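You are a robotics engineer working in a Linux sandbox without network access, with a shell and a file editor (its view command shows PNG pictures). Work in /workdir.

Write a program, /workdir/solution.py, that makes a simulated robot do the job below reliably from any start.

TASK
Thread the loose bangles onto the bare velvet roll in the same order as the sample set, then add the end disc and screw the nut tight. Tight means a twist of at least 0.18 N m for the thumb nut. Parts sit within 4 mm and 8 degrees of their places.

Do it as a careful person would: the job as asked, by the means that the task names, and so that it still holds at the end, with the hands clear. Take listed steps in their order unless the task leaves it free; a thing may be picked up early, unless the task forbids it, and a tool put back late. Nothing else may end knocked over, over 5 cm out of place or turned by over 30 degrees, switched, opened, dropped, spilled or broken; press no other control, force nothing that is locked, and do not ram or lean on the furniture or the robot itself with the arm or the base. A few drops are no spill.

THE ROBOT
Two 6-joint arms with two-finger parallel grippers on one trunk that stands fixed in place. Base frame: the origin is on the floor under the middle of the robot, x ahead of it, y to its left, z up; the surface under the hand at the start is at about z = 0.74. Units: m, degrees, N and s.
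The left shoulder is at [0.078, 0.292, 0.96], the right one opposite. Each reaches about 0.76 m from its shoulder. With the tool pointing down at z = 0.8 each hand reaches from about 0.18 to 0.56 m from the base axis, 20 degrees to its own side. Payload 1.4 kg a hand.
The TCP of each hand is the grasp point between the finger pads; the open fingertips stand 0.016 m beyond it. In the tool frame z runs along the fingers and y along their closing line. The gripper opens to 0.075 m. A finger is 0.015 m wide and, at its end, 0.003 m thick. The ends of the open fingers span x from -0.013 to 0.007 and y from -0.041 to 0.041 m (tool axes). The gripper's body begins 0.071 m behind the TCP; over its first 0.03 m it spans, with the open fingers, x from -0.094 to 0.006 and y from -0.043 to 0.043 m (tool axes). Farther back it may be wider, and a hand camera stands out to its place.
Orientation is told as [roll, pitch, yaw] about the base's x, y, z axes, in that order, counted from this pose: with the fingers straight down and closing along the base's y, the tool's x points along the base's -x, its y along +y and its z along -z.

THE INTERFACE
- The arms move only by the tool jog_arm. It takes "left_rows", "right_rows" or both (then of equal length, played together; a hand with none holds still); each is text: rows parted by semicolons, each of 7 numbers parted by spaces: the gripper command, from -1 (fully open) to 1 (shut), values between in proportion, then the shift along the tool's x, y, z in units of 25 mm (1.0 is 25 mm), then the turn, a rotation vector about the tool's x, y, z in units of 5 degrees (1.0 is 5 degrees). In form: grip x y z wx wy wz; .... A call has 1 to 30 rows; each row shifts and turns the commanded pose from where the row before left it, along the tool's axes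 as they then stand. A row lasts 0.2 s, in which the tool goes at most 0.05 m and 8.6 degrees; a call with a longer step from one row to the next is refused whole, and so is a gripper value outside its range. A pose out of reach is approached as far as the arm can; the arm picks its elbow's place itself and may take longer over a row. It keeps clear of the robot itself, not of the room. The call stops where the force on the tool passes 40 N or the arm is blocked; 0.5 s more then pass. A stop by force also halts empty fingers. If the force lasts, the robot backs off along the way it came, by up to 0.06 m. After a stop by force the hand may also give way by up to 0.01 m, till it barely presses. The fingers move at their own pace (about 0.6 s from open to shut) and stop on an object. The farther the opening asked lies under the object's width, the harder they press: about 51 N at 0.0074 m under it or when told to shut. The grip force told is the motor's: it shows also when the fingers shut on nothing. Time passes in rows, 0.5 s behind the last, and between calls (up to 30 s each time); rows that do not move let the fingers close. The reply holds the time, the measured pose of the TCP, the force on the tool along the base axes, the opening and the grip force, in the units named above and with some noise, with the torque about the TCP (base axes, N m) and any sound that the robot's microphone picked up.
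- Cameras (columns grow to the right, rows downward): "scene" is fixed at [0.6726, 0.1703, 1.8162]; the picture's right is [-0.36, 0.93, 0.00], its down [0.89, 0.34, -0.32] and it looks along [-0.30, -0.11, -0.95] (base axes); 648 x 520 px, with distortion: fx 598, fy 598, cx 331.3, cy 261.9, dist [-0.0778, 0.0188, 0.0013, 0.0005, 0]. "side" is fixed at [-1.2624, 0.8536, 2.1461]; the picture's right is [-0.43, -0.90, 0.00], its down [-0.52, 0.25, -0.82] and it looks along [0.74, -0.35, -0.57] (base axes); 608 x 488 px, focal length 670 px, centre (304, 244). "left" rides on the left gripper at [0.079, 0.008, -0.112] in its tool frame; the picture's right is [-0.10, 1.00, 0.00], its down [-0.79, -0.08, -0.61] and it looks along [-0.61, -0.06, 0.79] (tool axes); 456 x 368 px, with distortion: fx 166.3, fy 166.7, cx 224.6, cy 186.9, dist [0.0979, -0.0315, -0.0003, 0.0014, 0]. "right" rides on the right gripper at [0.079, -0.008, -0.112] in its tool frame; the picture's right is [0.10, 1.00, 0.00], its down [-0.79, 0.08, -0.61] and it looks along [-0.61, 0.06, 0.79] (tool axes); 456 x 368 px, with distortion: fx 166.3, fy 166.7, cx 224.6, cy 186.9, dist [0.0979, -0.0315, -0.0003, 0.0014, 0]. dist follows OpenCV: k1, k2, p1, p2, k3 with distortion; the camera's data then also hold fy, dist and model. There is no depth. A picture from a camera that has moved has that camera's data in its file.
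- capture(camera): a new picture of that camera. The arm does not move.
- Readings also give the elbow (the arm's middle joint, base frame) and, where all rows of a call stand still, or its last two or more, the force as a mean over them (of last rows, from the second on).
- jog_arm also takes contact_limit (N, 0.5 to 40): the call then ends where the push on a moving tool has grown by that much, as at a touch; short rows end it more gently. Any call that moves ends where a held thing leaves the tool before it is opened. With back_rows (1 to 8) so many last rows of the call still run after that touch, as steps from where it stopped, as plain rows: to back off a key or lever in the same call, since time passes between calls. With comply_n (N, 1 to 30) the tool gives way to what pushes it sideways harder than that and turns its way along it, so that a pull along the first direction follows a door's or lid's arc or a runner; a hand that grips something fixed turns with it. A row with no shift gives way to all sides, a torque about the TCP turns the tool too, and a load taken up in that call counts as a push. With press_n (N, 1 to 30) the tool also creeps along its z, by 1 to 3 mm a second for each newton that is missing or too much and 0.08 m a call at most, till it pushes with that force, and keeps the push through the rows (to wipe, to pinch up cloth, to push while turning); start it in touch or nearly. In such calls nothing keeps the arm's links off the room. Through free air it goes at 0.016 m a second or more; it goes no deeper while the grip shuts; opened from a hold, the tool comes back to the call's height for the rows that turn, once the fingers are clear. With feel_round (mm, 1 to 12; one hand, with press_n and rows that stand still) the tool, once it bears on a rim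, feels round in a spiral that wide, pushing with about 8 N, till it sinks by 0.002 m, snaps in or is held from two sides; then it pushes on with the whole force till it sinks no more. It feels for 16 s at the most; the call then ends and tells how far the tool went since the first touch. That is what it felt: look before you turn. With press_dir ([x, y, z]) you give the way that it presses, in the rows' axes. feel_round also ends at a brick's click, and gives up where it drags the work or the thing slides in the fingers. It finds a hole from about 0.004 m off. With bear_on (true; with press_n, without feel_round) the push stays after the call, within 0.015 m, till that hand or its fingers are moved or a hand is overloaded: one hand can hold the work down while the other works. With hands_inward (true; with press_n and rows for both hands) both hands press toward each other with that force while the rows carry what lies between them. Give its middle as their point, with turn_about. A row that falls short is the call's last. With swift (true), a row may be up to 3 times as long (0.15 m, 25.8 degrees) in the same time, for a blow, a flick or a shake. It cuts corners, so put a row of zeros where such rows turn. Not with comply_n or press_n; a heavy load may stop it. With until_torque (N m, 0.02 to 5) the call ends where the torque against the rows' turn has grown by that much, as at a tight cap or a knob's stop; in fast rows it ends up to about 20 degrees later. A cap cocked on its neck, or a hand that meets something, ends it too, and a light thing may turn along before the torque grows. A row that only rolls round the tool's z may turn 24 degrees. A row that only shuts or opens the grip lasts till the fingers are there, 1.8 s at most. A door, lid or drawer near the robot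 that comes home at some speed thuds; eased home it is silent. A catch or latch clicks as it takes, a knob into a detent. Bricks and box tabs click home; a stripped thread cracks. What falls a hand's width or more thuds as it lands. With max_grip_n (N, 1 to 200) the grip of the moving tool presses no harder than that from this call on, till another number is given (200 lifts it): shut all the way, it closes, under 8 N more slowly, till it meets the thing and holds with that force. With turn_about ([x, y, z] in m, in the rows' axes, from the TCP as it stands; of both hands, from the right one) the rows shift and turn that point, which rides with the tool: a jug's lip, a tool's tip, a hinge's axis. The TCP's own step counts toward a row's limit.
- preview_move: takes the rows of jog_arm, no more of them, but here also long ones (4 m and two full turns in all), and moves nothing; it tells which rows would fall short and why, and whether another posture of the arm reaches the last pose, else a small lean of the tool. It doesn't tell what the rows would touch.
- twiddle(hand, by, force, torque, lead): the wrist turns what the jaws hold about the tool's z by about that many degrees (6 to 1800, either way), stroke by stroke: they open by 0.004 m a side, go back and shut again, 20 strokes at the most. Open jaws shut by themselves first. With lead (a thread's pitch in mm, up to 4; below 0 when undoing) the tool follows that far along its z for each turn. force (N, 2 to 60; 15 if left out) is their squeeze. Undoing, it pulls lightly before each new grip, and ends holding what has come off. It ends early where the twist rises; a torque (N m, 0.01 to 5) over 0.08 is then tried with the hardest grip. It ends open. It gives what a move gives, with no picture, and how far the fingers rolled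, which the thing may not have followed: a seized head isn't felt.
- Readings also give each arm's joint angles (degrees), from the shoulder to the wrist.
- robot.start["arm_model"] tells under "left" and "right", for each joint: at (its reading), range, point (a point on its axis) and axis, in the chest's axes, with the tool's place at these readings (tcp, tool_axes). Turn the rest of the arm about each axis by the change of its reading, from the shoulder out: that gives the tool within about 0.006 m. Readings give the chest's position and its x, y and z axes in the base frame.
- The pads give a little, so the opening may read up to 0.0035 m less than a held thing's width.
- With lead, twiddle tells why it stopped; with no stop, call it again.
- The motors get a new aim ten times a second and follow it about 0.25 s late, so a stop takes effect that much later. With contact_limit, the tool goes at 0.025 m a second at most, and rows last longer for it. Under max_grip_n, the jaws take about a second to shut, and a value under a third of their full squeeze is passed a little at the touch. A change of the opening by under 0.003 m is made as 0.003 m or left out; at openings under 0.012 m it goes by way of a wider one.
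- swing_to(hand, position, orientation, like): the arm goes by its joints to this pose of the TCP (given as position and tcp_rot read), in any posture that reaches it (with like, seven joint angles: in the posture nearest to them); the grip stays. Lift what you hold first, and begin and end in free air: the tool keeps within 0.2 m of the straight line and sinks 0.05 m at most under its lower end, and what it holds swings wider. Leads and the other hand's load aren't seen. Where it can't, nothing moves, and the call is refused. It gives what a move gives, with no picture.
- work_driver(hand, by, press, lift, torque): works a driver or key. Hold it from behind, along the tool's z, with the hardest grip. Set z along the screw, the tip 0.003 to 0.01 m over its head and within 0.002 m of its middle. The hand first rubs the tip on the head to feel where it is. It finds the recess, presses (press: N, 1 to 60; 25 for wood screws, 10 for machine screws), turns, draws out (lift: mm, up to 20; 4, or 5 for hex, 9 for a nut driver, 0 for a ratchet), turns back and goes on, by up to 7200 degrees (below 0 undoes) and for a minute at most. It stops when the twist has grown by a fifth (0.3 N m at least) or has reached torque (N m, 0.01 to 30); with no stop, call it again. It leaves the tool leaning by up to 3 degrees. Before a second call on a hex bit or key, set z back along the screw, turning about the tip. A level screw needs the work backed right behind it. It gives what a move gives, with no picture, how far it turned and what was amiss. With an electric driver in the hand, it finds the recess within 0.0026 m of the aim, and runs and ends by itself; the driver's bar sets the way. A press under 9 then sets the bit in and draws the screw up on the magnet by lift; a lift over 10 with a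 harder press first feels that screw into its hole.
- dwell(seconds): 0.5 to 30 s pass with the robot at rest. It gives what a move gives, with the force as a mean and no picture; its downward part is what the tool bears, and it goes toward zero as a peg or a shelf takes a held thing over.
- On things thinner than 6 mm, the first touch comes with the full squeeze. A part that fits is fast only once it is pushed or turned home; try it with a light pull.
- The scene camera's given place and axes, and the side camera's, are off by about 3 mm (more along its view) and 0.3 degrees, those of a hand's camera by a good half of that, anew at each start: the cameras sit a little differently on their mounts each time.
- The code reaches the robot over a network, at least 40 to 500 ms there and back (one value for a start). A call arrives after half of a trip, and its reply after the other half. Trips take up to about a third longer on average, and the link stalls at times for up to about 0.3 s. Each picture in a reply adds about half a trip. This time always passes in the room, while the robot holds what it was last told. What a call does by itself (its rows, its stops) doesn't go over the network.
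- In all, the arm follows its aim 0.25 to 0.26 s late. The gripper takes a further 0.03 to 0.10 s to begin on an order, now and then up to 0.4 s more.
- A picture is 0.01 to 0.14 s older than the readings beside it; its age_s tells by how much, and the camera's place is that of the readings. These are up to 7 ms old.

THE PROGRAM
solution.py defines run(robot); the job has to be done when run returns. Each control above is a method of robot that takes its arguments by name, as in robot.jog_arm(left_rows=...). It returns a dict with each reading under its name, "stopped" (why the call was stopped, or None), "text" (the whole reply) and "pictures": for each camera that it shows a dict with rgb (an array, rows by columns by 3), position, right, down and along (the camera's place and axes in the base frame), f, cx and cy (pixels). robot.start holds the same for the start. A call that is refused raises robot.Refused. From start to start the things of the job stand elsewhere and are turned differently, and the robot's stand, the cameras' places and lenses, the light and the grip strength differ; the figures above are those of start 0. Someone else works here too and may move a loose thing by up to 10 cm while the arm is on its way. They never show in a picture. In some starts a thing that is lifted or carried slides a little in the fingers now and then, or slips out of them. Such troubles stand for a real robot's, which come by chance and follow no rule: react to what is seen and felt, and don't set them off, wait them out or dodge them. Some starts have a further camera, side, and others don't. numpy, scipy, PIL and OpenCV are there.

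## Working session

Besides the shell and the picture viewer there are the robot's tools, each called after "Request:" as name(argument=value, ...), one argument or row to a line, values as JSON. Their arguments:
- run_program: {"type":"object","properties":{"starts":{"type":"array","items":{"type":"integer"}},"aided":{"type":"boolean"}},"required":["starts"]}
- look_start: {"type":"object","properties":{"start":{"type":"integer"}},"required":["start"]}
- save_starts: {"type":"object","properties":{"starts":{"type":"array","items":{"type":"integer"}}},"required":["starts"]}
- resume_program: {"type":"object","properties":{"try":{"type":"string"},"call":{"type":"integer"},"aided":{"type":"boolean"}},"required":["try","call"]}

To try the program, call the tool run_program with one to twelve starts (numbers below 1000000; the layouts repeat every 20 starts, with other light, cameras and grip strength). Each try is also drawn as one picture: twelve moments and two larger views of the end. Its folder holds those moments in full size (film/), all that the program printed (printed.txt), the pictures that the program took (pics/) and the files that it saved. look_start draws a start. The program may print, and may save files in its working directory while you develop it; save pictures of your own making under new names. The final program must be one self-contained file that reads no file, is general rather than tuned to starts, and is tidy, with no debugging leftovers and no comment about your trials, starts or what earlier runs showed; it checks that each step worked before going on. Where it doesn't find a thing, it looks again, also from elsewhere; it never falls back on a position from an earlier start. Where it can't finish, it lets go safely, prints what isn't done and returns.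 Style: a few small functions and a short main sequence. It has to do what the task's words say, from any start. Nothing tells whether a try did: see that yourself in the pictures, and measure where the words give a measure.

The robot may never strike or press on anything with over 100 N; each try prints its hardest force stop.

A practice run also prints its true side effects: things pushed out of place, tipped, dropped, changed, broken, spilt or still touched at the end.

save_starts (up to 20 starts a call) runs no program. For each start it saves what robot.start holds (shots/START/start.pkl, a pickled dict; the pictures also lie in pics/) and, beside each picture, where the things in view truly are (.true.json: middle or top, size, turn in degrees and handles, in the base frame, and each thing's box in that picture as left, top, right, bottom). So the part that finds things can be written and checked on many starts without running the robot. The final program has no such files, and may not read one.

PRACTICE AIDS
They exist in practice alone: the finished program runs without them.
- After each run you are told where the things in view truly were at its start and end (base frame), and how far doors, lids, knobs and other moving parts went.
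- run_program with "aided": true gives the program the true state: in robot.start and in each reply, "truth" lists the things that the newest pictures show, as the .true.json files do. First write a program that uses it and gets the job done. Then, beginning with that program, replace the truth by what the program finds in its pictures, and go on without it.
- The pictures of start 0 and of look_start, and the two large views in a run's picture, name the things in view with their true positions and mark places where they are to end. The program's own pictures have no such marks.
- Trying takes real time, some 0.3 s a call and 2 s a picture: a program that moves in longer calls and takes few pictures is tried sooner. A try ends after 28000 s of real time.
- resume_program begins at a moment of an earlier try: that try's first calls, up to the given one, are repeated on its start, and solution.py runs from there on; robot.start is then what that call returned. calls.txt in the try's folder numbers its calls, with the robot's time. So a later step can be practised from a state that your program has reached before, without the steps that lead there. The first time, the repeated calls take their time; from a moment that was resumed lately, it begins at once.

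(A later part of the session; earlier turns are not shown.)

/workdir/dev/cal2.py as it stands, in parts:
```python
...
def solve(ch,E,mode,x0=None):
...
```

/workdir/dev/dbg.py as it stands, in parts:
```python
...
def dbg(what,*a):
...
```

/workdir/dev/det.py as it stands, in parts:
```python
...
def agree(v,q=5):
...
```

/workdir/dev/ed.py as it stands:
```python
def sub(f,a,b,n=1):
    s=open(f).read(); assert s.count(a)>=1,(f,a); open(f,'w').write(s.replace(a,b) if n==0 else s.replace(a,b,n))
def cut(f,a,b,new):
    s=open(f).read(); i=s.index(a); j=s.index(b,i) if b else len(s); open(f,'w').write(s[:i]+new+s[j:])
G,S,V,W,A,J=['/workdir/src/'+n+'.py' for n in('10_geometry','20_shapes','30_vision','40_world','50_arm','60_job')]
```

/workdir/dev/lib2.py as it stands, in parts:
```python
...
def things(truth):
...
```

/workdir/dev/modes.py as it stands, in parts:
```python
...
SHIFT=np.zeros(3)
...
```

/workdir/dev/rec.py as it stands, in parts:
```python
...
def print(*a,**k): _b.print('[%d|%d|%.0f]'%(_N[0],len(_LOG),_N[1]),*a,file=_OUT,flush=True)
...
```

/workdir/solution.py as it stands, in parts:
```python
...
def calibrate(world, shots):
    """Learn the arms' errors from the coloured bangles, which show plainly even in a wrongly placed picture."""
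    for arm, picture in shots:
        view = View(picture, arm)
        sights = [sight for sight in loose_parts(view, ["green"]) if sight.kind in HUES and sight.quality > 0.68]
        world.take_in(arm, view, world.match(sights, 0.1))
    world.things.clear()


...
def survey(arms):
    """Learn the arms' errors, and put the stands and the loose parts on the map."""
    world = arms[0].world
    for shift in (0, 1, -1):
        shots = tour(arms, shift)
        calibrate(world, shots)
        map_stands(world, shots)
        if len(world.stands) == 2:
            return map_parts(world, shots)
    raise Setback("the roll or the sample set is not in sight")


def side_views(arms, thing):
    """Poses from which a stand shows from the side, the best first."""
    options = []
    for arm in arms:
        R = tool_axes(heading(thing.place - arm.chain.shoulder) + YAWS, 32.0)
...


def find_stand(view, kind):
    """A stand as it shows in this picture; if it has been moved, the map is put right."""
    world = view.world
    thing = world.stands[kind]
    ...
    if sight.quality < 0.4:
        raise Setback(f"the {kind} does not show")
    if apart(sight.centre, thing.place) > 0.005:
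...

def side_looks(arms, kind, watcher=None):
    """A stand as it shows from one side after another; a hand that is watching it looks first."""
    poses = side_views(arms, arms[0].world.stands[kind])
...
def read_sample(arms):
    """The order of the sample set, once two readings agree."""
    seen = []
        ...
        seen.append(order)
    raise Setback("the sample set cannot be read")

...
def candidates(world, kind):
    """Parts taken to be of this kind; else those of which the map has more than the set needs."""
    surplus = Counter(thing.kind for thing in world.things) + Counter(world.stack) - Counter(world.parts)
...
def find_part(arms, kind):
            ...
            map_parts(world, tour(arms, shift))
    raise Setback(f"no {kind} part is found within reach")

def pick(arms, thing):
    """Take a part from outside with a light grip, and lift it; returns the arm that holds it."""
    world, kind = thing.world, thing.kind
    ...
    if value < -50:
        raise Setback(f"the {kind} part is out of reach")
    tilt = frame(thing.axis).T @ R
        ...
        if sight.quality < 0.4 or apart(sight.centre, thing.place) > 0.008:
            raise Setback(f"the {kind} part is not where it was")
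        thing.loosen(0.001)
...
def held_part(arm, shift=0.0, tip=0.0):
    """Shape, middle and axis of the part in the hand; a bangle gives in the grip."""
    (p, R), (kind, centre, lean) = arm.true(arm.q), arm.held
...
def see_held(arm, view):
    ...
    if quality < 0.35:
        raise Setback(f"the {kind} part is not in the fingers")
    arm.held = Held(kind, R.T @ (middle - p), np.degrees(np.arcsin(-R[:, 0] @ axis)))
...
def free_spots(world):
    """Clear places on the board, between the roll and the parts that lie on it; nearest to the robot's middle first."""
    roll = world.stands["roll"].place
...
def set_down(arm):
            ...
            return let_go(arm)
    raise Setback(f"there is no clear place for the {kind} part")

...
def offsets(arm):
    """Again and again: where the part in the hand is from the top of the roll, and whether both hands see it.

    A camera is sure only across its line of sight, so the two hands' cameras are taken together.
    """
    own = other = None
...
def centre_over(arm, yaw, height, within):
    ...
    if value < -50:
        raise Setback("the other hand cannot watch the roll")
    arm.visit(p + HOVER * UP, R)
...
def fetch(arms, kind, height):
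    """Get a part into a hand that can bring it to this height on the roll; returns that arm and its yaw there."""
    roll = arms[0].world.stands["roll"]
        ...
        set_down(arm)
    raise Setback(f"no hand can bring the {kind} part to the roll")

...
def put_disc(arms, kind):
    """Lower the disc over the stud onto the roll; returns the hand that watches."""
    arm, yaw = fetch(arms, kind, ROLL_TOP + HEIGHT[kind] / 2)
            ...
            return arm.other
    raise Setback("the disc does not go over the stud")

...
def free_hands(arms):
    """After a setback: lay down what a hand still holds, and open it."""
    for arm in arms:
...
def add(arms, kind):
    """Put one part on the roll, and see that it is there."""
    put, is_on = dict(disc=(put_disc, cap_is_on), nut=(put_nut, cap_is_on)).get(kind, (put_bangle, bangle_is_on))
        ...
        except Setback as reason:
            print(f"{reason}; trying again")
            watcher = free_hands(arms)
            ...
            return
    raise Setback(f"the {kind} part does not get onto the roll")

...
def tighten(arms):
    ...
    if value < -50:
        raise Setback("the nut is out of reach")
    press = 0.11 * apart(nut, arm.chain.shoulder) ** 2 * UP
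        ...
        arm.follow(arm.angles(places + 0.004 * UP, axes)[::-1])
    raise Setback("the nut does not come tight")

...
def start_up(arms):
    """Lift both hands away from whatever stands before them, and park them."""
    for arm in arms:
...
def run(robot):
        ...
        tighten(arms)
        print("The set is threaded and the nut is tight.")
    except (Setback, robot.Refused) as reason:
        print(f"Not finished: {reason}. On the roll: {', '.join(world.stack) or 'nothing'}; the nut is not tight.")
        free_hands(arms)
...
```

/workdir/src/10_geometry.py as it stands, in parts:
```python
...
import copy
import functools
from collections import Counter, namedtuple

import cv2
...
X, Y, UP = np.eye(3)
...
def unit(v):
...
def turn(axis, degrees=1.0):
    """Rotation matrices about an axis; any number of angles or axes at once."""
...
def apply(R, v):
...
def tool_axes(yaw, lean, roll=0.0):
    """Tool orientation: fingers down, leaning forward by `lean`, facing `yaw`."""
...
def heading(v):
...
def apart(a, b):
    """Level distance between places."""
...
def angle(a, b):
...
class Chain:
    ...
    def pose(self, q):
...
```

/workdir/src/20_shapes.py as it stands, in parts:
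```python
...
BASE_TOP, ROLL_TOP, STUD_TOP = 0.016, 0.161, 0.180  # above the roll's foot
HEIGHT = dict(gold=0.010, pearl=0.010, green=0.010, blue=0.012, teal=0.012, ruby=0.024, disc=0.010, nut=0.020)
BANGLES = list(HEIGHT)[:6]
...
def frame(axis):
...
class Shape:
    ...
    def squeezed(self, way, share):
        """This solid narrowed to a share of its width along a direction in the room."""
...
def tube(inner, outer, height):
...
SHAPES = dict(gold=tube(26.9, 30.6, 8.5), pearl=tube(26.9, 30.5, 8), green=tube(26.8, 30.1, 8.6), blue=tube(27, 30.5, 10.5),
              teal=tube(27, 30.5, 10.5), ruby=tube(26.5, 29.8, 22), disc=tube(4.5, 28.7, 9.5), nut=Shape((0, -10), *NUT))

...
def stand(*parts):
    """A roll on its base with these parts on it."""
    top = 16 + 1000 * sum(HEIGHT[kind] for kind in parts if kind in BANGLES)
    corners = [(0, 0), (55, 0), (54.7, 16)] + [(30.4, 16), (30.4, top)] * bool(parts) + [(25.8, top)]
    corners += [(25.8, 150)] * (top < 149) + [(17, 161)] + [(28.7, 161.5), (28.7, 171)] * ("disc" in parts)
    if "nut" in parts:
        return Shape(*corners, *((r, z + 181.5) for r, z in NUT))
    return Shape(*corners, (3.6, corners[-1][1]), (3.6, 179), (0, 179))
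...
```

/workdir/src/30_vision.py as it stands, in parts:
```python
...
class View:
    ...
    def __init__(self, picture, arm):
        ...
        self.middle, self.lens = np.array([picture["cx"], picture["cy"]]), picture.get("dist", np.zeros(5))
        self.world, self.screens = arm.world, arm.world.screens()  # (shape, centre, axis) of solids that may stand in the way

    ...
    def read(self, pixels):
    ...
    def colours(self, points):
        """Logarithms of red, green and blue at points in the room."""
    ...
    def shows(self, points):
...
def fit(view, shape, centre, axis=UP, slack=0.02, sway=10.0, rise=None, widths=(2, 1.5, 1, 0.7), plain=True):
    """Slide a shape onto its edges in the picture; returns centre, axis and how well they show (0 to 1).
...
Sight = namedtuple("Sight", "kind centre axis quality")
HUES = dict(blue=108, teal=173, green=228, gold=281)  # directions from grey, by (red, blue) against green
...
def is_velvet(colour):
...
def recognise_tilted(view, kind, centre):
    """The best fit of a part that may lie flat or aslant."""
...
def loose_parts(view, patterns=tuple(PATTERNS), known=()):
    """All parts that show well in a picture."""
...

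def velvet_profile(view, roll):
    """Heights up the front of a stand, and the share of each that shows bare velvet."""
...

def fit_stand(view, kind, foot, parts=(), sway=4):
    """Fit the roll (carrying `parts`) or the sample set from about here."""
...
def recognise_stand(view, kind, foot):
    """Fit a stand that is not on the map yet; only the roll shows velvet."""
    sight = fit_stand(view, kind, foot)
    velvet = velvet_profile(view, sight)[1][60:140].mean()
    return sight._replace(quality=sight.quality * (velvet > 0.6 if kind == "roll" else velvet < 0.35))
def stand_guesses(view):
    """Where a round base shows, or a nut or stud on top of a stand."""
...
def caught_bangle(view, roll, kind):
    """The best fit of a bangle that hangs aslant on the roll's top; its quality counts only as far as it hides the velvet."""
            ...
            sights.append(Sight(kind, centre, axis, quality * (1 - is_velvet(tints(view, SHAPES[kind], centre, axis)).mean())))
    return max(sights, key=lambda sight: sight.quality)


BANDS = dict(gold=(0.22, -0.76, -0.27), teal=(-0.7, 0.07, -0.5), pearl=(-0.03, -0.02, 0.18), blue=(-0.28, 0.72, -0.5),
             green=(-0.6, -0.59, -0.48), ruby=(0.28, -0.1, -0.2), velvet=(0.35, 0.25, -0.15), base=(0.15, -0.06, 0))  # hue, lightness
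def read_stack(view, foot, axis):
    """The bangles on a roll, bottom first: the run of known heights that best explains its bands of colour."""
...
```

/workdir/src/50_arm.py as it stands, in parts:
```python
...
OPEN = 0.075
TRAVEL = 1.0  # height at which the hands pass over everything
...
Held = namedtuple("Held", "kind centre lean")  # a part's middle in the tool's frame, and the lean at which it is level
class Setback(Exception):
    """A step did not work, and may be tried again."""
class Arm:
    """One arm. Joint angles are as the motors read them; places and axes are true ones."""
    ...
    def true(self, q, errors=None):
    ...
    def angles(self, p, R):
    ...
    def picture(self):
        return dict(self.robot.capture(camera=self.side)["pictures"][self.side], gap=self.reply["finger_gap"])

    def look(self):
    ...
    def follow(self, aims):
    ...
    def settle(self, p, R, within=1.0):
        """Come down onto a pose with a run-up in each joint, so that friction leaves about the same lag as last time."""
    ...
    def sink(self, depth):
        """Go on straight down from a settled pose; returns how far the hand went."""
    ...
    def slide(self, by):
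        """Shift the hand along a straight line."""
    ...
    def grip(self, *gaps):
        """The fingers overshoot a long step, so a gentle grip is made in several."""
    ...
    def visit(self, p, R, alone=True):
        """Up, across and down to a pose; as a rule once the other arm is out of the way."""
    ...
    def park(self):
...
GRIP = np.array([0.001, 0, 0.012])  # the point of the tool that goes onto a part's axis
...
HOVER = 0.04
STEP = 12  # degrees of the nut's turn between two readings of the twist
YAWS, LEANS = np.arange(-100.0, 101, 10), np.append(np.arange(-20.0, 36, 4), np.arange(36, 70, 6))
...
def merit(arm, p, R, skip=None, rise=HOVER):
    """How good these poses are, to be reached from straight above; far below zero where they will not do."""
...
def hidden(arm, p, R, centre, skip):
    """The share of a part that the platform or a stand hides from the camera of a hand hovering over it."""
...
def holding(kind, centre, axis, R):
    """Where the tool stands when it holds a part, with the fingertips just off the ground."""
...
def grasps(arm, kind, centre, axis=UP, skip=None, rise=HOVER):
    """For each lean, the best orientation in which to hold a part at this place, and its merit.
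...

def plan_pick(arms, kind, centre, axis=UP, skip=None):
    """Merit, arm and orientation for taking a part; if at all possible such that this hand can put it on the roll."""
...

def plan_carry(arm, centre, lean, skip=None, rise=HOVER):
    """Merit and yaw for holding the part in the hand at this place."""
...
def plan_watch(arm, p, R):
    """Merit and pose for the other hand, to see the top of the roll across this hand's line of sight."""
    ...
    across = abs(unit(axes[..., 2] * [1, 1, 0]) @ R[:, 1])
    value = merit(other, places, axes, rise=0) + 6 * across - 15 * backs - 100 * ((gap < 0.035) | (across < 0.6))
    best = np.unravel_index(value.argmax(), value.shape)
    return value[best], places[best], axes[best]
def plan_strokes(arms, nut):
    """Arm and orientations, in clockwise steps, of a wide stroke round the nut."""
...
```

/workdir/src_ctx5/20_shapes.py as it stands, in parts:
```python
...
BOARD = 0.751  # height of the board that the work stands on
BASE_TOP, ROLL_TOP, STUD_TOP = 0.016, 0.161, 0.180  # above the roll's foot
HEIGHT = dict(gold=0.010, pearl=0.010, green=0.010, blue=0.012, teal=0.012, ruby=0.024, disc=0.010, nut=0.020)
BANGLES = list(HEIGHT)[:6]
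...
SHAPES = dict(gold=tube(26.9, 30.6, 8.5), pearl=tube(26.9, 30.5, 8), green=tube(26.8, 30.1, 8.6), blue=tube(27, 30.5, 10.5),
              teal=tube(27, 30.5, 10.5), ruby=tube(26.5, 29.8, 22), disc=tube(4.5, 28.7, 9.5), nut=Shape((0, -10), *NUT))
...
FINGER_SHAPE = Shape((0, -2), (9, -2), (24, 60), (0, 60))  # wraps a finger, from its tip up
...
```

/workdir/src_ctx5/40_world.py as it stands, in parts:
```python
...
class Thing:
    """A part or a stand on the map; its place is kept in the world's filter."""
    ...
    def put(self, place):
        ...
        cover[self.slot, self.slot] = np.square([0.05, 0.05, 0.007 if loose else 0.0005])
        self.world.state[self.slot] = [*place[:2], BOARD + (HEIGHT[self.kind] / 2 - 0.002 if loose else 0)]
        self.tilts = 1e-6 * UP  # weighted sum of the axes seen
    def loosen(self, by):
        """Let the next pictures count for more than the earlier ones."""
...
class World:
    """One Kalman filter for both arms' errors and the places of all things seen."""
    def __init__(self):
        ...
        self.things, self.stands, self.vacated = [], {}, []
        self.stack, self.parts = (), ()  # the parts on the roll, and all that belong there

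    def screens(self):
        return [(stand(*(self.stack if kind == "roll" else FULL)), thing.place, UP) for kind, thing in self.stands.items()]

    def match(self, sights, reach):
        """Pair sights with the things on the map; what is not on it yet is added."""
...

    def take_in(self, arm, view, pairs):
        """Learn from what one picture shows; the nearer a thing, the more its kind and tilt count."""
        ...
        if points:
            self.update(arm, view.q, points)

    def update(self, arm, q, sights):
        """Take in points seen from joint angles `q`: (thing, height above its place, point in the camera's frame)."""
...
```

View /workdir/view/a.png

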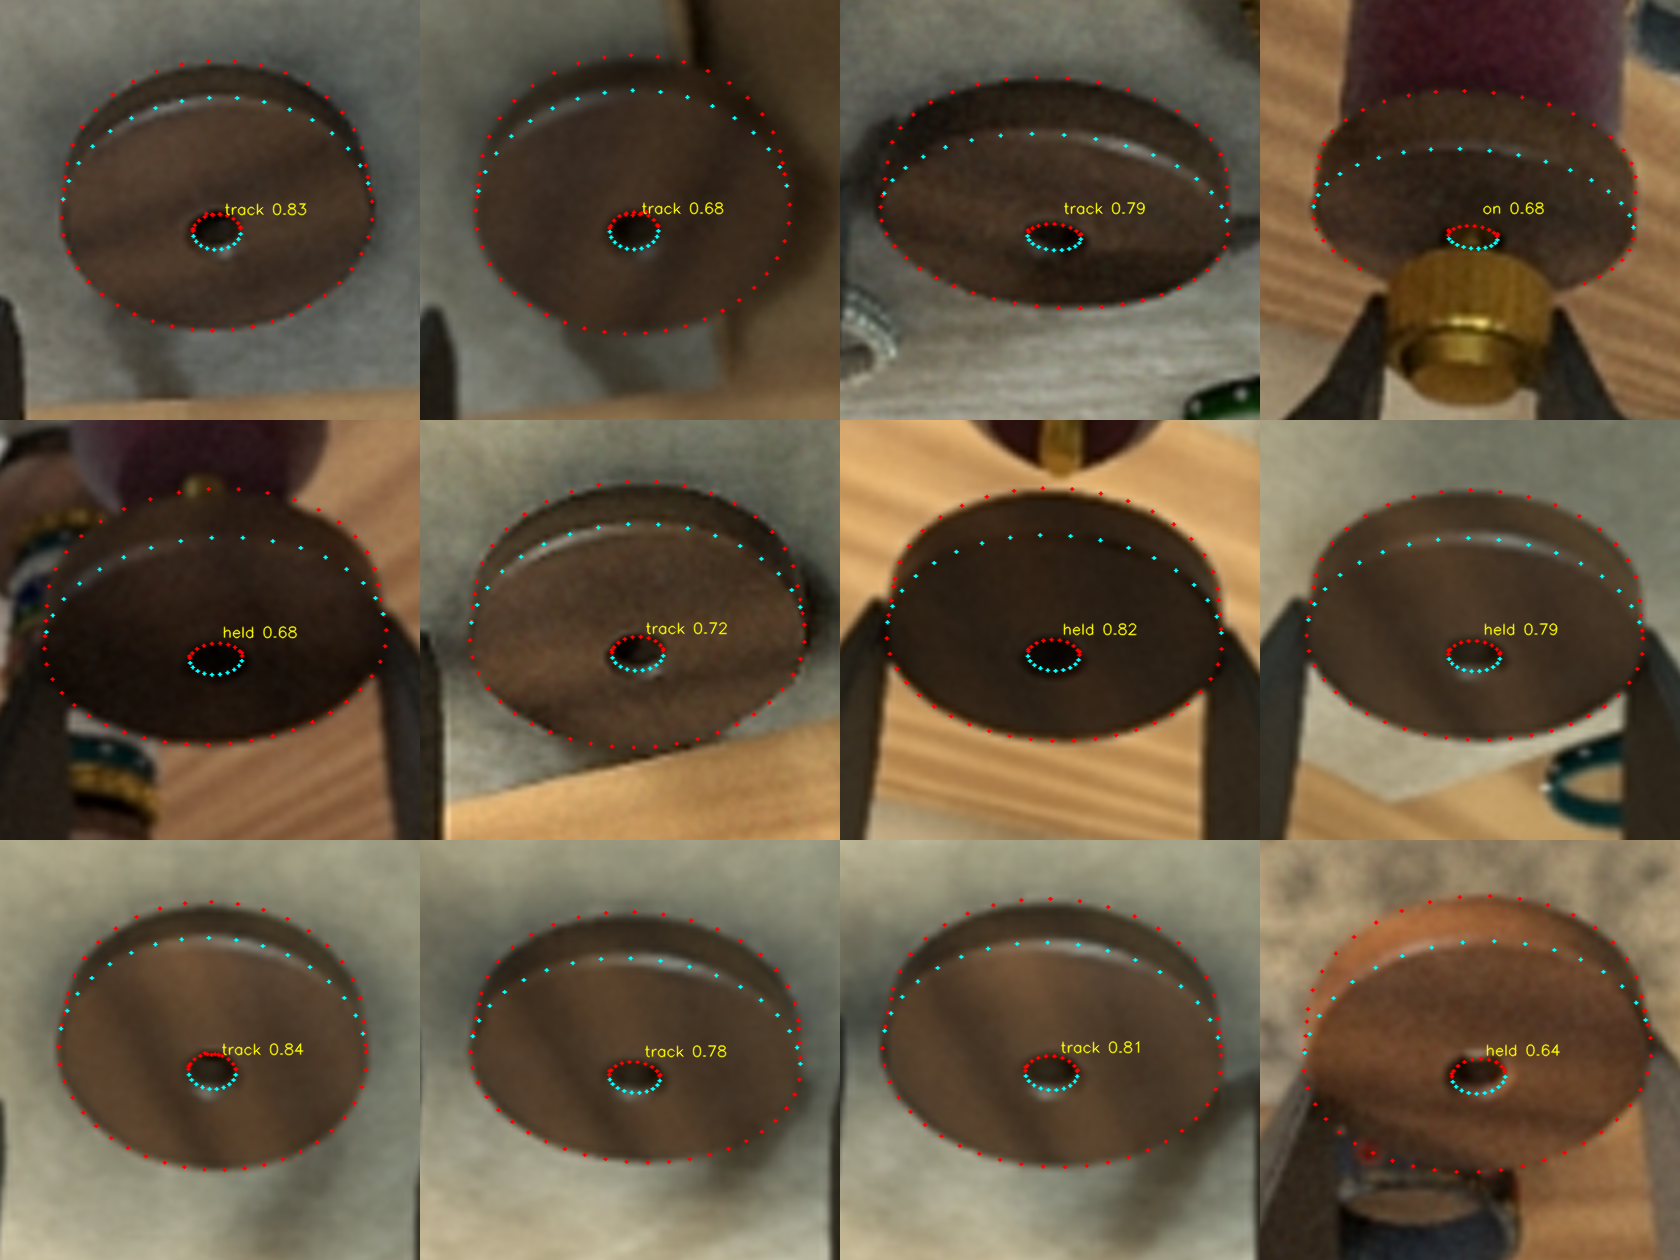

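```bash
cd /workdir && python3 - <<'E'
exec(open('dev/ed.py').read())
sub(S,"disc=tube(4.5, 28.7, 9.5)","disc=tube(4.5, 28.7, 8.5)")
sub(S,"""[(30.4, 16), (30.4, top)] * bool(parts) + [(25.8, top)]""","""[(30.4, 16), (30.4, top)] * (top > 16) + [(25.8, top)]""")
sub(S,"""[(28.7, 161.5), (28.7, 171)] * ("disc" in parts)""","""[(29, 162.5), (29, 171)] * ("disc" in parts)""")
sub(V,"self.world, self.screens = arm.world, arm.world.screens()","self.arm, self.screens = arm, arm.world.screens()")
cut(V,"def velvet_profile","def fit_stand",'''def velvet_share(view, roll, low, high):
    """How much of a stand's front shows bare velvet between two heights; what is hidden counts half."""
    heights = np.arange(low, high, 0.001)[:, None, None]
    ways = apply(turn(UP, heading(view.eye - roll.centre) + np.linspace(-40, 40, 17)), X)
    points = (roll.centre + heights * roll.axis + np.interp(heights, [0.15, ROLL_TOP], [0.0258, 0.017]) * ways).reshape(-1, 3)
    return np.where(view.shows(points), is_velvet(view.colours(points)), 0.5).mean()


''')
sub(V,"velvet = velvet_profile(view, sight)[1][60:140].mean()","velvet = velvet_share(view, sight, 0.07, 0.15)")
sub(V,"""    return max(sights, key=lambda sight: sight.quality)


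BANDS""","""    return max(sights, key=lambda sight: sight.quality * (angle(sight.axis, roll.axis) > 9))


def cap_on(view, roll, kind):
    \"\"\"The best fit of the disc or the nut on the roll's axis.\"\"\"
    view.screens = []
    seats = [roll.centre + height * roll.axis for height in dict(disc=[0.167], nut=[NUT_HOME, NUT_SET])[kind]]
    fits = [fit(view, SHAPES[kind], seat, roll.axis, slack=0.001, rise=0.004, sway=2) for seat in seats]
    return Sight(kind, *max(fits, key=lambda found: found[2]))


BANDS""")
sub(S,"HEIGHT = dict(","NUT_SET, NUT_HOME = 0.189, 0.182  # the nut's middle when just set on the stud, and when screwed down\nHEIGHT = dict(")
sub(S,"z + 181.5","z + 1000 * NUT_HOME")
sub(W,"""        \"\"\"Forget where it was: it lies about here, on the board or the table.\"\"\"""","""        \"\"\"Forget where it was: it lies about here, on the board or the table, or hangs on the roll.\"\"\"""")
sub(W,"""        self.world.state[self.slot] = [*place[:2], BOARD + (HEIGHT[self.kind] / 2 - 0.002 if loose else 0)]""",
"""        low = BOARD + (HEIGHT[self.kind] / 2 - 0.002 if loose else 0)
        self.world.state[self.slot] = [*place[:2], place[2] if loose and place[2] > BOARD + 0.1 else low]""")
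sub(W,"""        self.stack, self.parts = (), ()  # the parts on the roll, and all that belong there
""","""        self.stack, self.parts = (), ()  # the parts on the roll, and all that belong there
        self.caught = None  # a bangle that hangs aslant on the roll
        self.shifts = itertools.cycle([0, 1, -1])  # each tour of the table looks from other places
""")
sub(G,"import functools\n","import functools\nimport itertools\n")
sub(W,"def take_in(self, arm, view, pairs):","def take_in(self, view, pairs):")
sub(W,"self.update(arm, view.q, points)","self.update(view.arm, view.q, points)")
sub(A,"""    value = merit(other, places, axes, rise=0) + 6 * across - 15 * backs - 100 * ((gap < 0.035) | (across < 0.6))""",
"""    value = merit(other, places, axes, rise=0) + 6 * across - 15 * backs - 100 * ((gap < 0.035) | (across < 0.6))
    value -= 3 * hidden(other, places - HOVER * UP, axes, top - 0.1 * UP, arm.world.stands["roll"])""")
E
cat > src/60_job.py <<'E'


# ---------------------------------------------------------------- finding things

TOUR = [(0.27, 0.42, 10), (0.45, 0.42, 75), (0.40, 0.42, -40), (0.47, 0.25, -80),
        (0.36, 0.24, 35), (0.27, 0.20, -10), (0.44, 0.08, -95), (0.27, 0.04, -15)]


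def tour(arms):
    """Pictures from all over the table."""
    shots, shift = [], next(arms[0].world.shifts)
    for arm in sorted(arms, key=lambda arm: arm.parked):
        for x, y, yaw in TOUR:
            place = np.array([x + 0.02 * shift, arm.out * (y + 0.05 * shift), TRAVEL])
            arm.visit(place, tool_axes(arm.out * (yaw + 12 * shift), 0))
            shots.append((arm.picture(), arm))
    return shots


def calibrate(world, shots):
    """Learn the arms' errors from the coloured bangles, which show plainly even in a wrongly placed picture."""
    for view in itertools.starmap(View, shots):
        sights = [sight for sight in loose_parts(view, ["green"]) if sight.kind in HUES and sight.quality > 0.68]
        world.take_in(view, world.match(sights, 0.1))
    world.things.clear()


def map_stands(world, shots):
    for kind in sorted({"roll", "sample"} - set(world.stands)):
        seen = []
        for view in itertools.starmap(View, shots):
            view.screens = []
            sights = [recognise_stand(view, kind, guess) for guess in stand_guesses(view)]
            seen += [(sight, view) for sight in sights if sight.quality > 0.45]
        if seen:
            support = [sum(b.quality - 0.4 for b, _ in seen if apart(a.centre, b.centre) < 0.015) + a.quality for a, _ in seen]
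            sight, view = seen[np.argmax(support)]
            world.stands[kind] = Thing(world, sight)
            world.take_in(view, {world.stands[kind]: sight})


def map_parts(world, shots):
    world.things.clear()
    for view in itertools.starmap(View, shots):
        world.take_in(view, world.match(loose_parts(view), 0.05))
    dbg('map', world)


def survey(arms):
    """Learn the arms' errors, and put the stands and the loose parts on the map."""
    world = arms[0].world
    for _ in range(3):
        shots = tour(arms)
        calibrate(world, shots)
        map_stands(world, shots)
        if len(world.stands) == 2:
            return map_parts(world, shots)
    raise Setback("the roll or the sample set is not in sight")


def side_views(arms, thing):
    """Poses from which a stand shows from the side, the best first."""
    lean, height, back = dict(sample=(32.0, 0.14, 0.085), roll=(28.0, 0.225, 0.07))[thing.kind]
    options = []
    for arm in arms:
        R = tool_axes(heading(thing.place - arm.chain.shoulder) + YAWS, lean)
        p = thing.place + height * UP - back * unit(R[..., 2] * [1, 1, 0])
        values = merit(arm, p, R, rise=0) - 3 * hidden(arm, p - HOVER * UP, R, thing.place + 0.05 * UP, thing)
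        options += [(value, arm, *pose) for value, *pose in zip(values, p, R) if value > -50]
    return [option[1:] for option in sorted(options, key=lambda option: -option[0])]


def find_stand(view, kind):
    """A stand as it shows in this picture; if it has been moved, the map is put right."""
    world = view.arm.world
    thing, other = world.stands[kind], world.stands["roll" if kind == "sample" else "sample"]
    view.screens = [screen for screen in view.screens if (screen[1] != thing.place).any()]
    sight = fit_stand(view, kind, thing.place, world.stack, sway=1)
    if sight.quality < 0.5:
        guesses = [guess for guess in stand_guesses(view) if apart(guess, thing.place) < 0.12 and apart(guess, other.place) > 0.08]
        sight = max([sight] + [fit_stand(view, kind, guess, world.stack) for guess in guesses], key=lambda sight: sight.quality)
    dbg('stand', view, sight, thing)
    if sight.quality < 0.4:
        raise Setback(f"the {kind} does not show")
    if apart(sight.centre, thing.place) > 0.005:
        thing.put(sight.centre)
    return sight


def side_looks(arms, kind, watcher=None):
    """A stand as it shows from one side after another; a hand that is watching it looks first."""
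    for rank in [None] * bool(watcher) + [0, 4, 8, 2, 6, 1]:
        with contextlib.suppress(Setback):
            arm = watcher
            if rank is not None:
                poses = side_views(arms, arms[0].world.stands[kind])
                if not poses:
                    return
                arm, p, R = poses[rank % len(poses)]
                arm.visit(p, R)
            view = arm.look()
            yield view, find_stand(view, kind)


def read_sample(arms):
    """The order of the sample set, once two readings agree."""
    seen = []
    for view, sample in side_looks(arms, "sample"):
        order = read_stack(view, sample.centre, sample.axis)
        dbg('read', view, sample, order)
        if order and order in seen:
            return order
        seen.append(order)
    raise Setback("the sample set cannot be read")


# ---------------------------------------------------------------- taking and carrying parts

SQUEEZE = dict(disc=(0.063, 0.054), nut=(0.034, 0.023))


def inspect(arm, thing, R, least):
    """Hover over a part and look at it and its neighbours; if it shows less well than `least`, it is taken off the map."""
    world = arm.world
    arm.visit(holding(thing.kind, thing.place, thing.axis, R) + HOVER * UP, R)
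    view = arm.look()
    own = recognise_tilted(view, thing.kind, thing.place)
    sights = loose_parts(view, known=[own])
    if own.quality > least and apart(own.centre, thing.place) < 0.012 and all(apart(own.centre, s.centre) > 0.035 for s in sights):
        sights.append(own)
    pairs = world.match(sights, 0.05)
    for other, sight in pairs.items():
        if apart(other.place, sight.centre) > 0.01:
            other.put(sight.centre)
    thing.loosen(0.003)
    world.take_in(view, pairs)
    thing.checked = thing in pairs
    dbg('inspect', view, pairs.get(thing), thing)
    if not thing.checked:
        world.things.remove(thing)
    return thing.checked and pairs[thing].kind == thing.kind


def candidates(world, kind):
    """Parts taken to be of this kind; else those of which the map has more than the set needs."""
    surplus = Counter(thing.kind for thing in world.things) + Counter(world.stack) - Counter(world.parts)
    return ([thing for thing in world.things if thing.kind == kind]
            or [thing for thing in world.things if surplus[thing.kind] and not thing.checked])


def find_part(arms, kind):
    """A part of this kind, seen from close by; where the map has none, the table is searched anew."""
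    world = arms[0].world
    for search in (False, True):
        if search:
            map_parts(world, tour(arms))
        for _ in range(6):
            plans = [(*plan_pick(arms, thing), thing) for thing in candidates(world, kind)]
            plans = [plan for plan in plans if plan[0] > -50]
            if not plans:
                break
            _, arm, R, thing = max(plans, key=lambda plan: plan[0] + 10 * min(plan[3].votes[kind], 0.3))
            if inspect(arm, thing, R, 0.35) and thing.kind == kind:
                return thing
    raise Setback(f"no {kind} part is found within reach")


def pick(arms, thing):
    """Take a part from outside with a light grip, and lift it; returns the arm that holds it."""
    world, kind = thing.world, thing.kind
    value, arm, R = plan_pick(arms, thing)
    if value < -50:
        raise Setback(f"the {kind} part is out of reach")
    tilt = frame(thing.axis).T @ R
    arm.visit(holding(kind, thing.place, thing.axis, R) + HOVER * UP, R)
    for rise in (0.022, 0.006, 0):
        R = frame(thing.axis) @ tilt
        arm.settle(holding(kind, thing.place, thing.axis, R) + rise * thing.axis, R, 0.002 if rise == 0 else 1)
        view = arm.look()
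        sight = Sight(kind, *fit(view, SHAPES[kind], thing.place, thing.axis, slack=0.005, sway=1 if kind == "nut" else 5))
        dbg('track', view, sight, thing)
        if sight.quality < 0.33 or apart(sight.centre, thing.place) > 0.008:
            if thing in world.things:
                inspect(arm, thing, R, 0.5)
            raise Setback(f"the {kind} part is not where it was")
        thing.loosen(0.001)
        world.take_in(view, {thing: sight})
    dbg('grip', arm, thing)
    p, R = view.tool
    arm.held = Held(kind, R.T @ (thing.place - p) * [1, 0, 1], np.degrees(np.arcsin(-R[:, 0] @ thing.axis)))
    arm.grip(*SQUEEZE.get(kind, (0.0655, 0.0618, 0.0582)))
    if thing in world.things:
        world.things.remove(thing)
        world.vacated.append(thing.place)
    arm.slide(HOVER * UP)
    see_held(arm, arm.look())
    return arm


def held_part(arm, shift=0.0, tip=0.0):
    """Shape, middle and axis of the part in the hand; a bangle gives in the grip."""
    (p, R), (kind, centre, lean) = arm.true(arm.q), arm.held
    shape = SHAPES[kind].squeezed(R[:, 1], min(1, arm.reply["finger_gap"] / 0.062) if kind in BANGLES else 1)
    return shape, p + R @ (centre + shift), R @ tool_axes(0, lean + tip)[2]


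def see_held(arm, view):
    """Measure how the part sits in the fingers, and return its middle; the nut is too small to show its tilt."""
    (p, R), kind = arm.true(arm.q), arm.held.kind
    sway, tips = (0.5, [0]) if kind == "nut" else (3, [-15, 0, 15])
    fits = [fit(view, *held_part(arm), slack=0.003, sway=sway)]
    if fits[0][2] < 0.5:
        shifts = 0.004 * X, -0.004 * X, 0.004 * UP
        fits += [fit(view, *held_part(arm, shift, tip), slack=0.005, sway=3 * sway) for shift in shifts for tip in tips]
    middle, axis, quality = max(fits, key=lambda found: found[2])
    dbg('held', view, Sight(kind, middle, axis, quality), arm)
    if quality < 0.35 or kind in SQUEEZE and view.gap < arm.gap + 0.0017:
        raise Setback(f"the {kind} part is not in the fingers")
    arm.held = Held(kind, R.T @ (middle - p), arm.held.lean if kind == "nut" else np.degrees(np.arcsin(-R[:, 0] @ axis)))
    return middle


def let_go(arm):
    arm.grip(OPEN)
    arm.held = None
    arm.slide(HOVER * UP)


def free_spots(world):
    """Clear places on the board, between the roll and the parts that lie on it; nearest to the robot's middle first."""
    roll = world.stands["roll"].place
    ends = [thing.place for thing in world.things + [world.stands["sample"]]] + world.vacated
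    spots = np.array([roll + (end - roll) * share for end in ends for share in np.linspace(0.3, 1, 8)])
    room = np.min([apart(spots, thing.place) - (0.08 if thing.kind in HEIGHT else 0.12)
                   for thing in world.things + list(world.stands.values())], axis=0)
    spots = spots[room > 0] * [1, 1, 0] + BOARD * UP
    return spots[np.argsort(apart(spots, np.array([0.33, 0, 0])))]


def set_down(arm):
    """Lay the part in the hand on a clear place from which it can go onto the roll, or else where it came from."""
    world, kind, lean = arm.world, arm.held.kind, np.clip(arm.held.lean, -20, 36)
    thing = Thing(world, Sight(kind, world.vacated[-1], UP, 0))
    for spot in [*free_spots(world), world.vacated[-1]]:
        thing.put(spot)
        centre = thing.place + (0.002 + 0.03 * np.sin(np.radians(abs(arm.held.lean - lean)))) * UP
        value, yaw = plan_carry(arm, centre, lean)
        if value > -50 and (spot is world.vacated[-1] or plan_pick([arm, arm.other], thing)[0] > -5):
            R = tool_axes(yaw, lean)
            p = centre - R @ arm.held.centre
            dbg('set down', kind, arm.side, centre, lean)
            arm.visit(p + HOVER * UP, R)
            for rise in (0.015, 0.004, 0):
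                arm.settle(p + rise * UP, R)
            thing.votes[kind] = 1
            world.things.append(thing)
            return let_go(arm)
    raise Setback(f"there is no clear place for the {kind} part")


# ---------------------------------------------------------------- putting parts on the roll

def stack_height(world):
    """Where the bangles on the roll end, above its foot."""
    return 0.02 + sum(HEIGHT[kind] for kind in world.stack if kind in BANGLES)


def roll_top(view, last):
    """The roll itself, without the loosely seated bangles; where its top is hidden, it keeps its last lean."""
    world = view.arm.world
    last, sway = (last, 0.2) if last else (find_stand(view, "roll"), 1)
    view.screens = [screen for screen in view.screens if (screen[1] != world.stands["roll"].place).any()]
    if world.stack:
        high = stack_height(world) - BASE_TOP
        view.screens.append((tube(8, 33, high * 1000), last.centre + (BASE_TOP + high / 2) * last.axis, last.axis))
    shape = stand(*{"disc"} & set(world.stack))
    return Sight("roll", *fit(view, shape, last.centre, last.axis, slack=0.003, sway=sway, plain=False))


def offsets(arm):
    """Again and again: where the part in the hand is from the top of the roll, and whether both hands see it.

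    A camera is sure only across its line of sight, so the two hands' cameras are taken together.
    """
    own = other = None
    while True:
        view, across = arm.look(), arm.other.look()
        middle = see_held(arm, view)
        view.screens.append(held_part(arm))
        own = roll_top(view, own)
        (p, R), screens = arm.true(arm.q), across.screens
        tips = [p + R @ [-0.003, side * (view.gap / 2 + 0.003), 0.016] for side in (1, -1)]
        across.screens = screens + [held_part(arm)] + [(FINGER_SHAPE, tip, -R[:, 2]) for tip in tips]
        other = roll_top(across, other)
        tops = [roll.centre + ROLL_TOP * roll.axis for roll in (own, other)]
        across.screens = screens + [(FINGER_SHAPE, tip + tops[1] - tops[0], -R[:, 2]) for tip in tips]
        shape, _, axis = held_part(arm)
        beside, _, quality = fit(across, shape, middle + tops[1] - tops[0], axis, slack=0.004, sway=2)
        weights = []
        for eye, top in zip((view.eye, across.eye), tops):
            ray = unit(top - eye)
            level = unit(np.cross(ray, UP))
            weights.append(np.outer(level, level) + 0.03 * (np.eye(3) - 0.9 * np.outer(ray, ray)))
        sure = min(own.quality, other.quality, quality) > 0.3
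        miss = middle - tops[0]
        if sure:
            miss = np.linalg.solve(sum(weights), weights[0] @ miss + weights[1] @ (beside - tops[1]))
        dbg('lower', view, own, miss, middle - tops[0], across, other, beside, quality, arm)
        if own.quality < 0.3 or np.hypot(*miss[:2]) > 0.03:
            raise Setback(f"the roll is not under the {arm.held.kind} part")
        yield miss, sure


def centre_over(arm, yaw, height, within):
    """Bring the part in the hand onto the roll's axis, about this high over its top; returns how high it is."""
    kind, centre, lean = arm.held
    R = tool_axes(yaw, lean)
    p = arm.world.stands["roll"].place + (ROLL_TOP + height) * UP - R @ centre
    value, *pose = plan_watch(arm, p, R)
    dbg('watch', value, yaw, heading(pose[1][:, 2]), apart(pose[0], p))
    if value < -50:
        raise Setback("the other hand cannot watch the roll")
    arm.visit(p + HOVER * UP, R)
    arm.other.visit(*pose, alone=False)
    for step, (miss, sure) in zip(range(10), offsets(arm)):
        if abs(arm.held.lean - lean) > 12:
            raise Setback(f"the {kind} part has turned in the fingers")
        if (sure or step > 4) and np.hypot(*(miss - SHIFT)[:2]) < within * (1 + step / 10) and abs(miss[2] - height) < 0.003:
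            return miss[2]
        (here, axes), R = arm.true(arm.q), tool_axes(yaw, arm.held.lean)
        goal = here + (axes - R) @ arm.held.centre - miss + height * UP + SHIFT
        if step:
            arm.settle(goal, R, 0.0005)
        else:
            arm.settle(goal + 0.008 * UP, R, 0.002)
    raise Setback(f"the {kind} part cannot be centred over the roll")


def fetch(arms, kind, height):
    """Get a part into a hand that can bring it to this height on the roll; returns that arm and its yaw there."""
    world = arms[0].world
    roll = world.stands["roll"]
    for _ in range(3):
        caught, world.caught = world.caught, None
        arm = pick(arms, caught or find_part(arms, kind))
        value, yaw = plan_carry(arm, roll.place + height * UP, arm.held.lean, roll, 0.06)
        if value > -50 and -6 < arm.held.lean < 38:
            return arm, yaw
        set_down(arm)
    raise Setback(f"no hand can bring the {kind} part to the roll")


def put_bangle(arms, kind):
    """Lower a bangle over the roll's bevel and let it slide down; returns the hand that watches."""
    height = HEIGHT[kind] / 2 - 0.0035
    arm, yaw = fetch(arms, kind, ROLL_TOP + height)
    underside = ROLL_TOP + centre_over(arm, yaw, height, 0.0007) - HEIGHT[kind] / 2
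    dbg('sunk', arm, arm.sink(max(0, underside - max(SINK, stack_height(arm.world) + 0.001))))
    let_go(arm)
    return arm.other


def bangle_is_on(arms, kind, watcher):
    """Has the bangle come down onto the stack? One that hangs on the roll is noted, to be taken again."""
    world, votes = arms[0].world, []
    below = stack_height(world)
    for view, roll in side_looks(arms, "roll", watcher):
        votes.append(0.5 - velvet_share(view, roll, below + 0.002, below + HEIGHT[kind] - 0.002))
        caught = caught_bangle(view, roll, kind)
        dbg('check', view, roll, votes[-1], caught, kind)
        if caught.quality > 0.45 and angle(caught.axis, roll.axis) > 9:
            world.caught = Thing(world, caught)
            world.take_in(view, {world.caught: caught})
            return False
        if not -0.7 < sum(votes) < 0.3:
            break
    if not votes:
        raise Setback("the roll is not in sight")
    return sum(votes) > 0


def put_disc(arms, kind):
    """Lower the disc over the stud onto the roll; returns the hand that watches."""
    arm, yaw = fetch(arms, kind, ROLL_TOP + HEIGHT[kind] / 2)
    for _ in range(3):
        centre_over(arm, yaw, STUD_TOP - ROLL_TOP + HEIGHT[kind] / 2 + 0.004, 0.0006)
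        sunk = arm.sink(0.024)
        dbg('sunk', arm, sunk)
        if sunk > 0.014:
            let_go(arm)
            return arm.other
    raise Setback("the disc does not go over the stud")


def put_nut(arms, kind):
    """Set the nut on the stud and give it its first turn."""
    arm, yaw = fetch(arms, kind, NUT_SET)
    centre_over(arm, yaw, NUT_SET - ROLL_TOP + 0.005, 0.0008)
    arm.other.park()
    dbg('sunk', arm, arm.sink(0.012))
    (p, R), pivot = arm.true(arm.aim), held_part(arm)[1]
    turns = turn(UP, -np.arange(0, 91, 6))
    p, R = pivot + apply(turns, p - pivot), turns @ R
    count = 1 + np.cumprod(merit(arm, p[1:], R[1:], arm.world.stands["roll"], 0.06) > -50).sum()
    dbg('first', count * 6 - 6)
    arm.follow(arm.angles(p[:count], R[:count]))
    dbg('nut', arm)
    arm.follow([arm.q])
    let_go(arm)
    dbg('nut', arm)


def cap_height(arms, kind, watcher=None):
    """The height above the roll's foot at which the disc or the nut sits on it; None if it is not there."""
    for view, roll in itertools.islice(side_looks(arms, "roll", watcher), 3):
        cap = cap_on(view, roll, kind)
        dbg('cap', view, roll, cap)
        height = (cap.centre - roll.centre) @ roll.axis
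        if cap.quality > 0.45 and angle(cap.axis, roll.axis) < 8 and (kind == "nut" or height < 0.171):
            return height


def free_hands(arms):
    """After a setback: lay down what a hand still holds, and open it."""
    for arm in arms:
        for _ in range(2):
            with contextlib.suppress(Setback):
                if arm.held:
                    set_down(arm)
        arm.grip(OPEN)
        arm.held = None


def add(arms, kind):
    """Put one part on the roll, and see that it is there."""
    put, is_on = dict(disc=(put_disc, cap_height), nut=(put_nut, cap_height)).get(kind, (put_bangle, bangle_is_on))
    for _ in range(7):
        try:
            watcher = put(arms, kind)
        except Setback as reason:
            print(f"{reason}; trying again")
            watcher = free_hands(arms)
        if is_on(arms, kind, watcher):
            arms[0].world.stack += (kind,)
            return
    raise Setback(f"the {kind} part does not get onto the roll")


# ---------------------------------------------------------------- screwing the nut tight

def turn_nut(arm, places, axes, lags, free):
    """One clockwise stroke, pressing the roll onto the board; returns by how much each step's twist passed the free run's."""
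    press = 0.11 * apart(places[0], arm.chain.shoulder) ** 2 * UP
    arm.settle(places[0], axes[0], 0.0015)
    lift = (arm.true(arm.aim)[0][2] - places[0, 2]) * UP
    arm.grip(*SQUEEZE["nut"])
    if arm.reply["finger_gap"] < arm.gap + 0.0017:
        raise Setback("the nut is not between the fingers")
    twists, rises = [], [0]
    for i, (p, R) in enumerate(zip(places, axes)):
        arm.follow([arm.angles(p + lags[i] + lift - press, R)])
        here, tool = arm.true(arm.q)
        miss = (p + R @ GRIP - here - tool @ GRIP) * [1, 1, 0]
        lags[i] = (lags[i] + 0.4 * miss).clip(-0.008, 0.008)
        twists.append(arm.reply["torque"][2])
        rises.append(twists[i] - np.median([run[i] for run in free[-5:]]) if len(free) > 2 else 0)
        dbg('twist', arm, i, miss, rises[-1])
        tight = rises[-1] > 0.24 or min(rises[-2:]) > 0.15
        if tight:
            break
    else:
        free.append(twists)
    dbg('nut', arm)
    arm.follow([arm.angles(p + lags[i] + 0.002 * UP, R)])
    arm.grip(0.05)
    arm.follow(arm.angles(places + 0.004 * UP, axes)[i::-1])
    return tight


def tighten(arms):
    """Turn the nut stroke by stroke till it is down on the disc and the twist has risen well above its free run."""
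    home = arms[0].world.stands["roll"].place + (NUT_HOME + 0.002) * UP
    value, arm, axes = plan_strokes(arms, home)
    dbg('strokes', value, arm.side, len(axes), np.degrees(np.arcsin(-axes[0, 2, 0])))
    if value < -50:
        raise Setback("the nut is out of reach")
    nut, lags, free = home, np.zeros((len(axes), 3)), []
    arm.grip(0.05)
    arm.visit(holding("nut", home, UP, axes[0]) + HOVER * UP, axes[0])
    for stroke in range(int(10 * 360 / STEP / (len(axes) - 1))):
        view = arm.look()
        roll = find_stand(view, "roll")
        nut = roll.centre + (NUT_HOME + 0.002) * roll.axis
        home = home if stroke else nut
        dbg('stroke', view, roll, nut)
        back = ((home - nut) * [0.5, 0.5, 0]).clip(-0.003, 0.003)  # the roll is loose, and would else wander
        places = holding("nut", nut, UP, axes) + np.linspace(0, 1, len(axes))[:, None] * back
        if turn_nut(arm, places, axes, lags, free):
            let_go(arm)
            if (cap_height(arms, "nut") or 1) < (NUT_HOME + NUT_SET) / 2:
                return
            arm.grip(0.05)
            arm.visit(places[0] + HOVER * UP, axes[0])
    raise Setback("the nut does not come tight")


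# ---------------------------------------------------------------- the job

def start_up(arms):
    """Lift both hands away from whatever stands before them, and park them."""
    for arm in arms:
        if arm.true(arm.q)[0][2] < TRAVEL - 0.01:
            arm.slide([-0.025, 0, 0.03])
        arm.park()


def run(robot):
    world = World()
    arms = [Arm(robot, side, world) for side in ("left", "right")]
    arms[0].other, arms[1].other = arms[::-1]
    try:
        start_up(arms)
        survey(arms)
        world.parts = read_sample(arms) + ("disc", "nut")
        for kind in world.parts:
            dbg('=====', kind)
            add(arms, kind)
        tighten(arms)
        print("The set is threaded and the nut is tight.")
    except (Setback, robot.Refused) as reason:
        print(f"Not finished: {reason}. On the roll: {', '.join(world.stack) or 'nothing'}; the nut is not tight.")
        free_hands(arms)
    for arm in arms:
        with contextlib.suppress(Setback):
            arm.park()
E
python3 - <<'E'
exec(open('/workdir/dev/ed.py').read())
cut(A,"def plan_pick","def plan_carry",'''def plan_pick(arms, thing):
    """Merit, arm and orientation for taking a part; if at all possible such that this hand can put it on the roll."""
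    kind, roll, options = thing.kind, thing.world.stands["roll"], []
    for arm in arms:
        R, here = grasps(arm, kind, thing.place, thing.axis, roll if thing.place[2] > BOARD + 0.1 else thing)
        there = grasps(arm, kind, roll.place + (STUD_TOP - 0.04 * (kind in BANGLES)) * UP, UP, roll, 0.05)[1]
        value = here + np.where((there > -50) & (abs(LEANS - 16) <= 16), there, -20) - abs(LEANS - 16) / 20 - (LEANS - 32).clip(0) / 4
        options.append((value.max(), arm, R[value.argmax()]))
    return max(options, key=lambda option: option[0])


''')
E
cat dev/e7.py dev/e3.py
```

```text
# planner test on the true layouts
from off import *
import json
tl={}; rng=np.random.default_rng(int(sys.argv[1])); bad=0
for n in range(20):
    class R: start=pickle.load(open(f'/workdir/shots/{n}/start.pkl','rb'))
    T=truths(load_truth(n)) if False else None
    tt={}
    for f in glob.glob(f'/workdir/shots/{n}/pics/*.true.json'):
        j=json.load(open(f)); j=j if isinstance(j,list) else j['things']
        for t in j: tt[str(t['centre'])]=t
    T=truths(tt.values()); W=World(); W.state=rng.normal(size=34)*np.tile(DOUBT,2)*np.tile([1]*8+[.3]*3+[1]*6,2); arms=[Arm(R,s,W) for s in('left','right')]; arms[0].other,arms[1].other=arms[::-1]
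    for k,c,tilt in T:
        t=Thing(W,Sight(k,c,UP,1)); W.state[t.slot]=c; tl[id(t)]=tilt
        if k in HEIGHT: W.things.append(t)
        else: W.stands[k]=t
    if len(W.stands)<2: print(n,'no stands'); continue
    out=[]; t0=time.time()
    for t in W.things:
        ax=turn(Y,tl[id(t)])@UP if t.place[0]>.49 else UP; val,arm,Rr=plan_pick(arms,t.kind,t.place,ax,t); h=hidden(arm,holding(t.kind,t.place,ax,Rr),Rr,t.place,t); lean=np.degrees(np.arcsin(-Rr[2,0]))
        if val<5 or h>0 or lean>32: out.append('%s(%.2f,%.2f) %s%.0f L%.0f%s'%(t.kind,*t.place[:2],arm.side[0],val,lean,' h%.1f'%h if h else ''))
    print(n,len(W.things),'%.1fs'%((time.time()-t0)/len(W.things)),W.stands['roll'].place[:2],'; '.join(out))
from off import *
S=pickle.load(open('/workdir/dev/strips.pkl','rb')); cache={}; rng=np.random.default_rng(0); seen=Counter()
for s in S:
    flat=[o for o in s['on'] if o[2]<5]; hung=[o for o in s['on'] if o[2]>=5]
    if len(hung)>1 or s['run'][9]=='3': continue
    key=(s['run'],len(flat),len(hung)); seen[key]+=1
    if seen[key]>3: continue
    if s['run'] not in cache: cache={s['run']:setup(s['run'])}
    D,W,A=cache[s['run']]; v=vw(D,W,A,s['i']); v.screens=[]
    roll=Sight('roll',s['foot'],s['axis'],1); top=.016+sum(HEIGHT[o[1]] for o in flat)
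    k=hung[0][1] if hung else rng.choice(BANGLES); t=time.time(); c=caught_bangle(v,roll,k)
    print(s['run'][9:],s['i'],'d%.0f/%.0f'%(apart(v.eye,roll.centre)*1000,(v.eye-roll.centre)[2]*1000),'top %.0f %+.0f'%(top*1000,(stack_top(v,roll)-top)*1000),k,'q%.2f z%.0f t%.0f h%.0f'%(c.quality,(c.centre-roll.centre)[2]*1000,angle(c.axis,UP),heading(c.axis)),'TRUE z%.0f t%d'%(hung[0][0]*1000,hung[0][2]) if hung else '')
print(time.time()-t)
```

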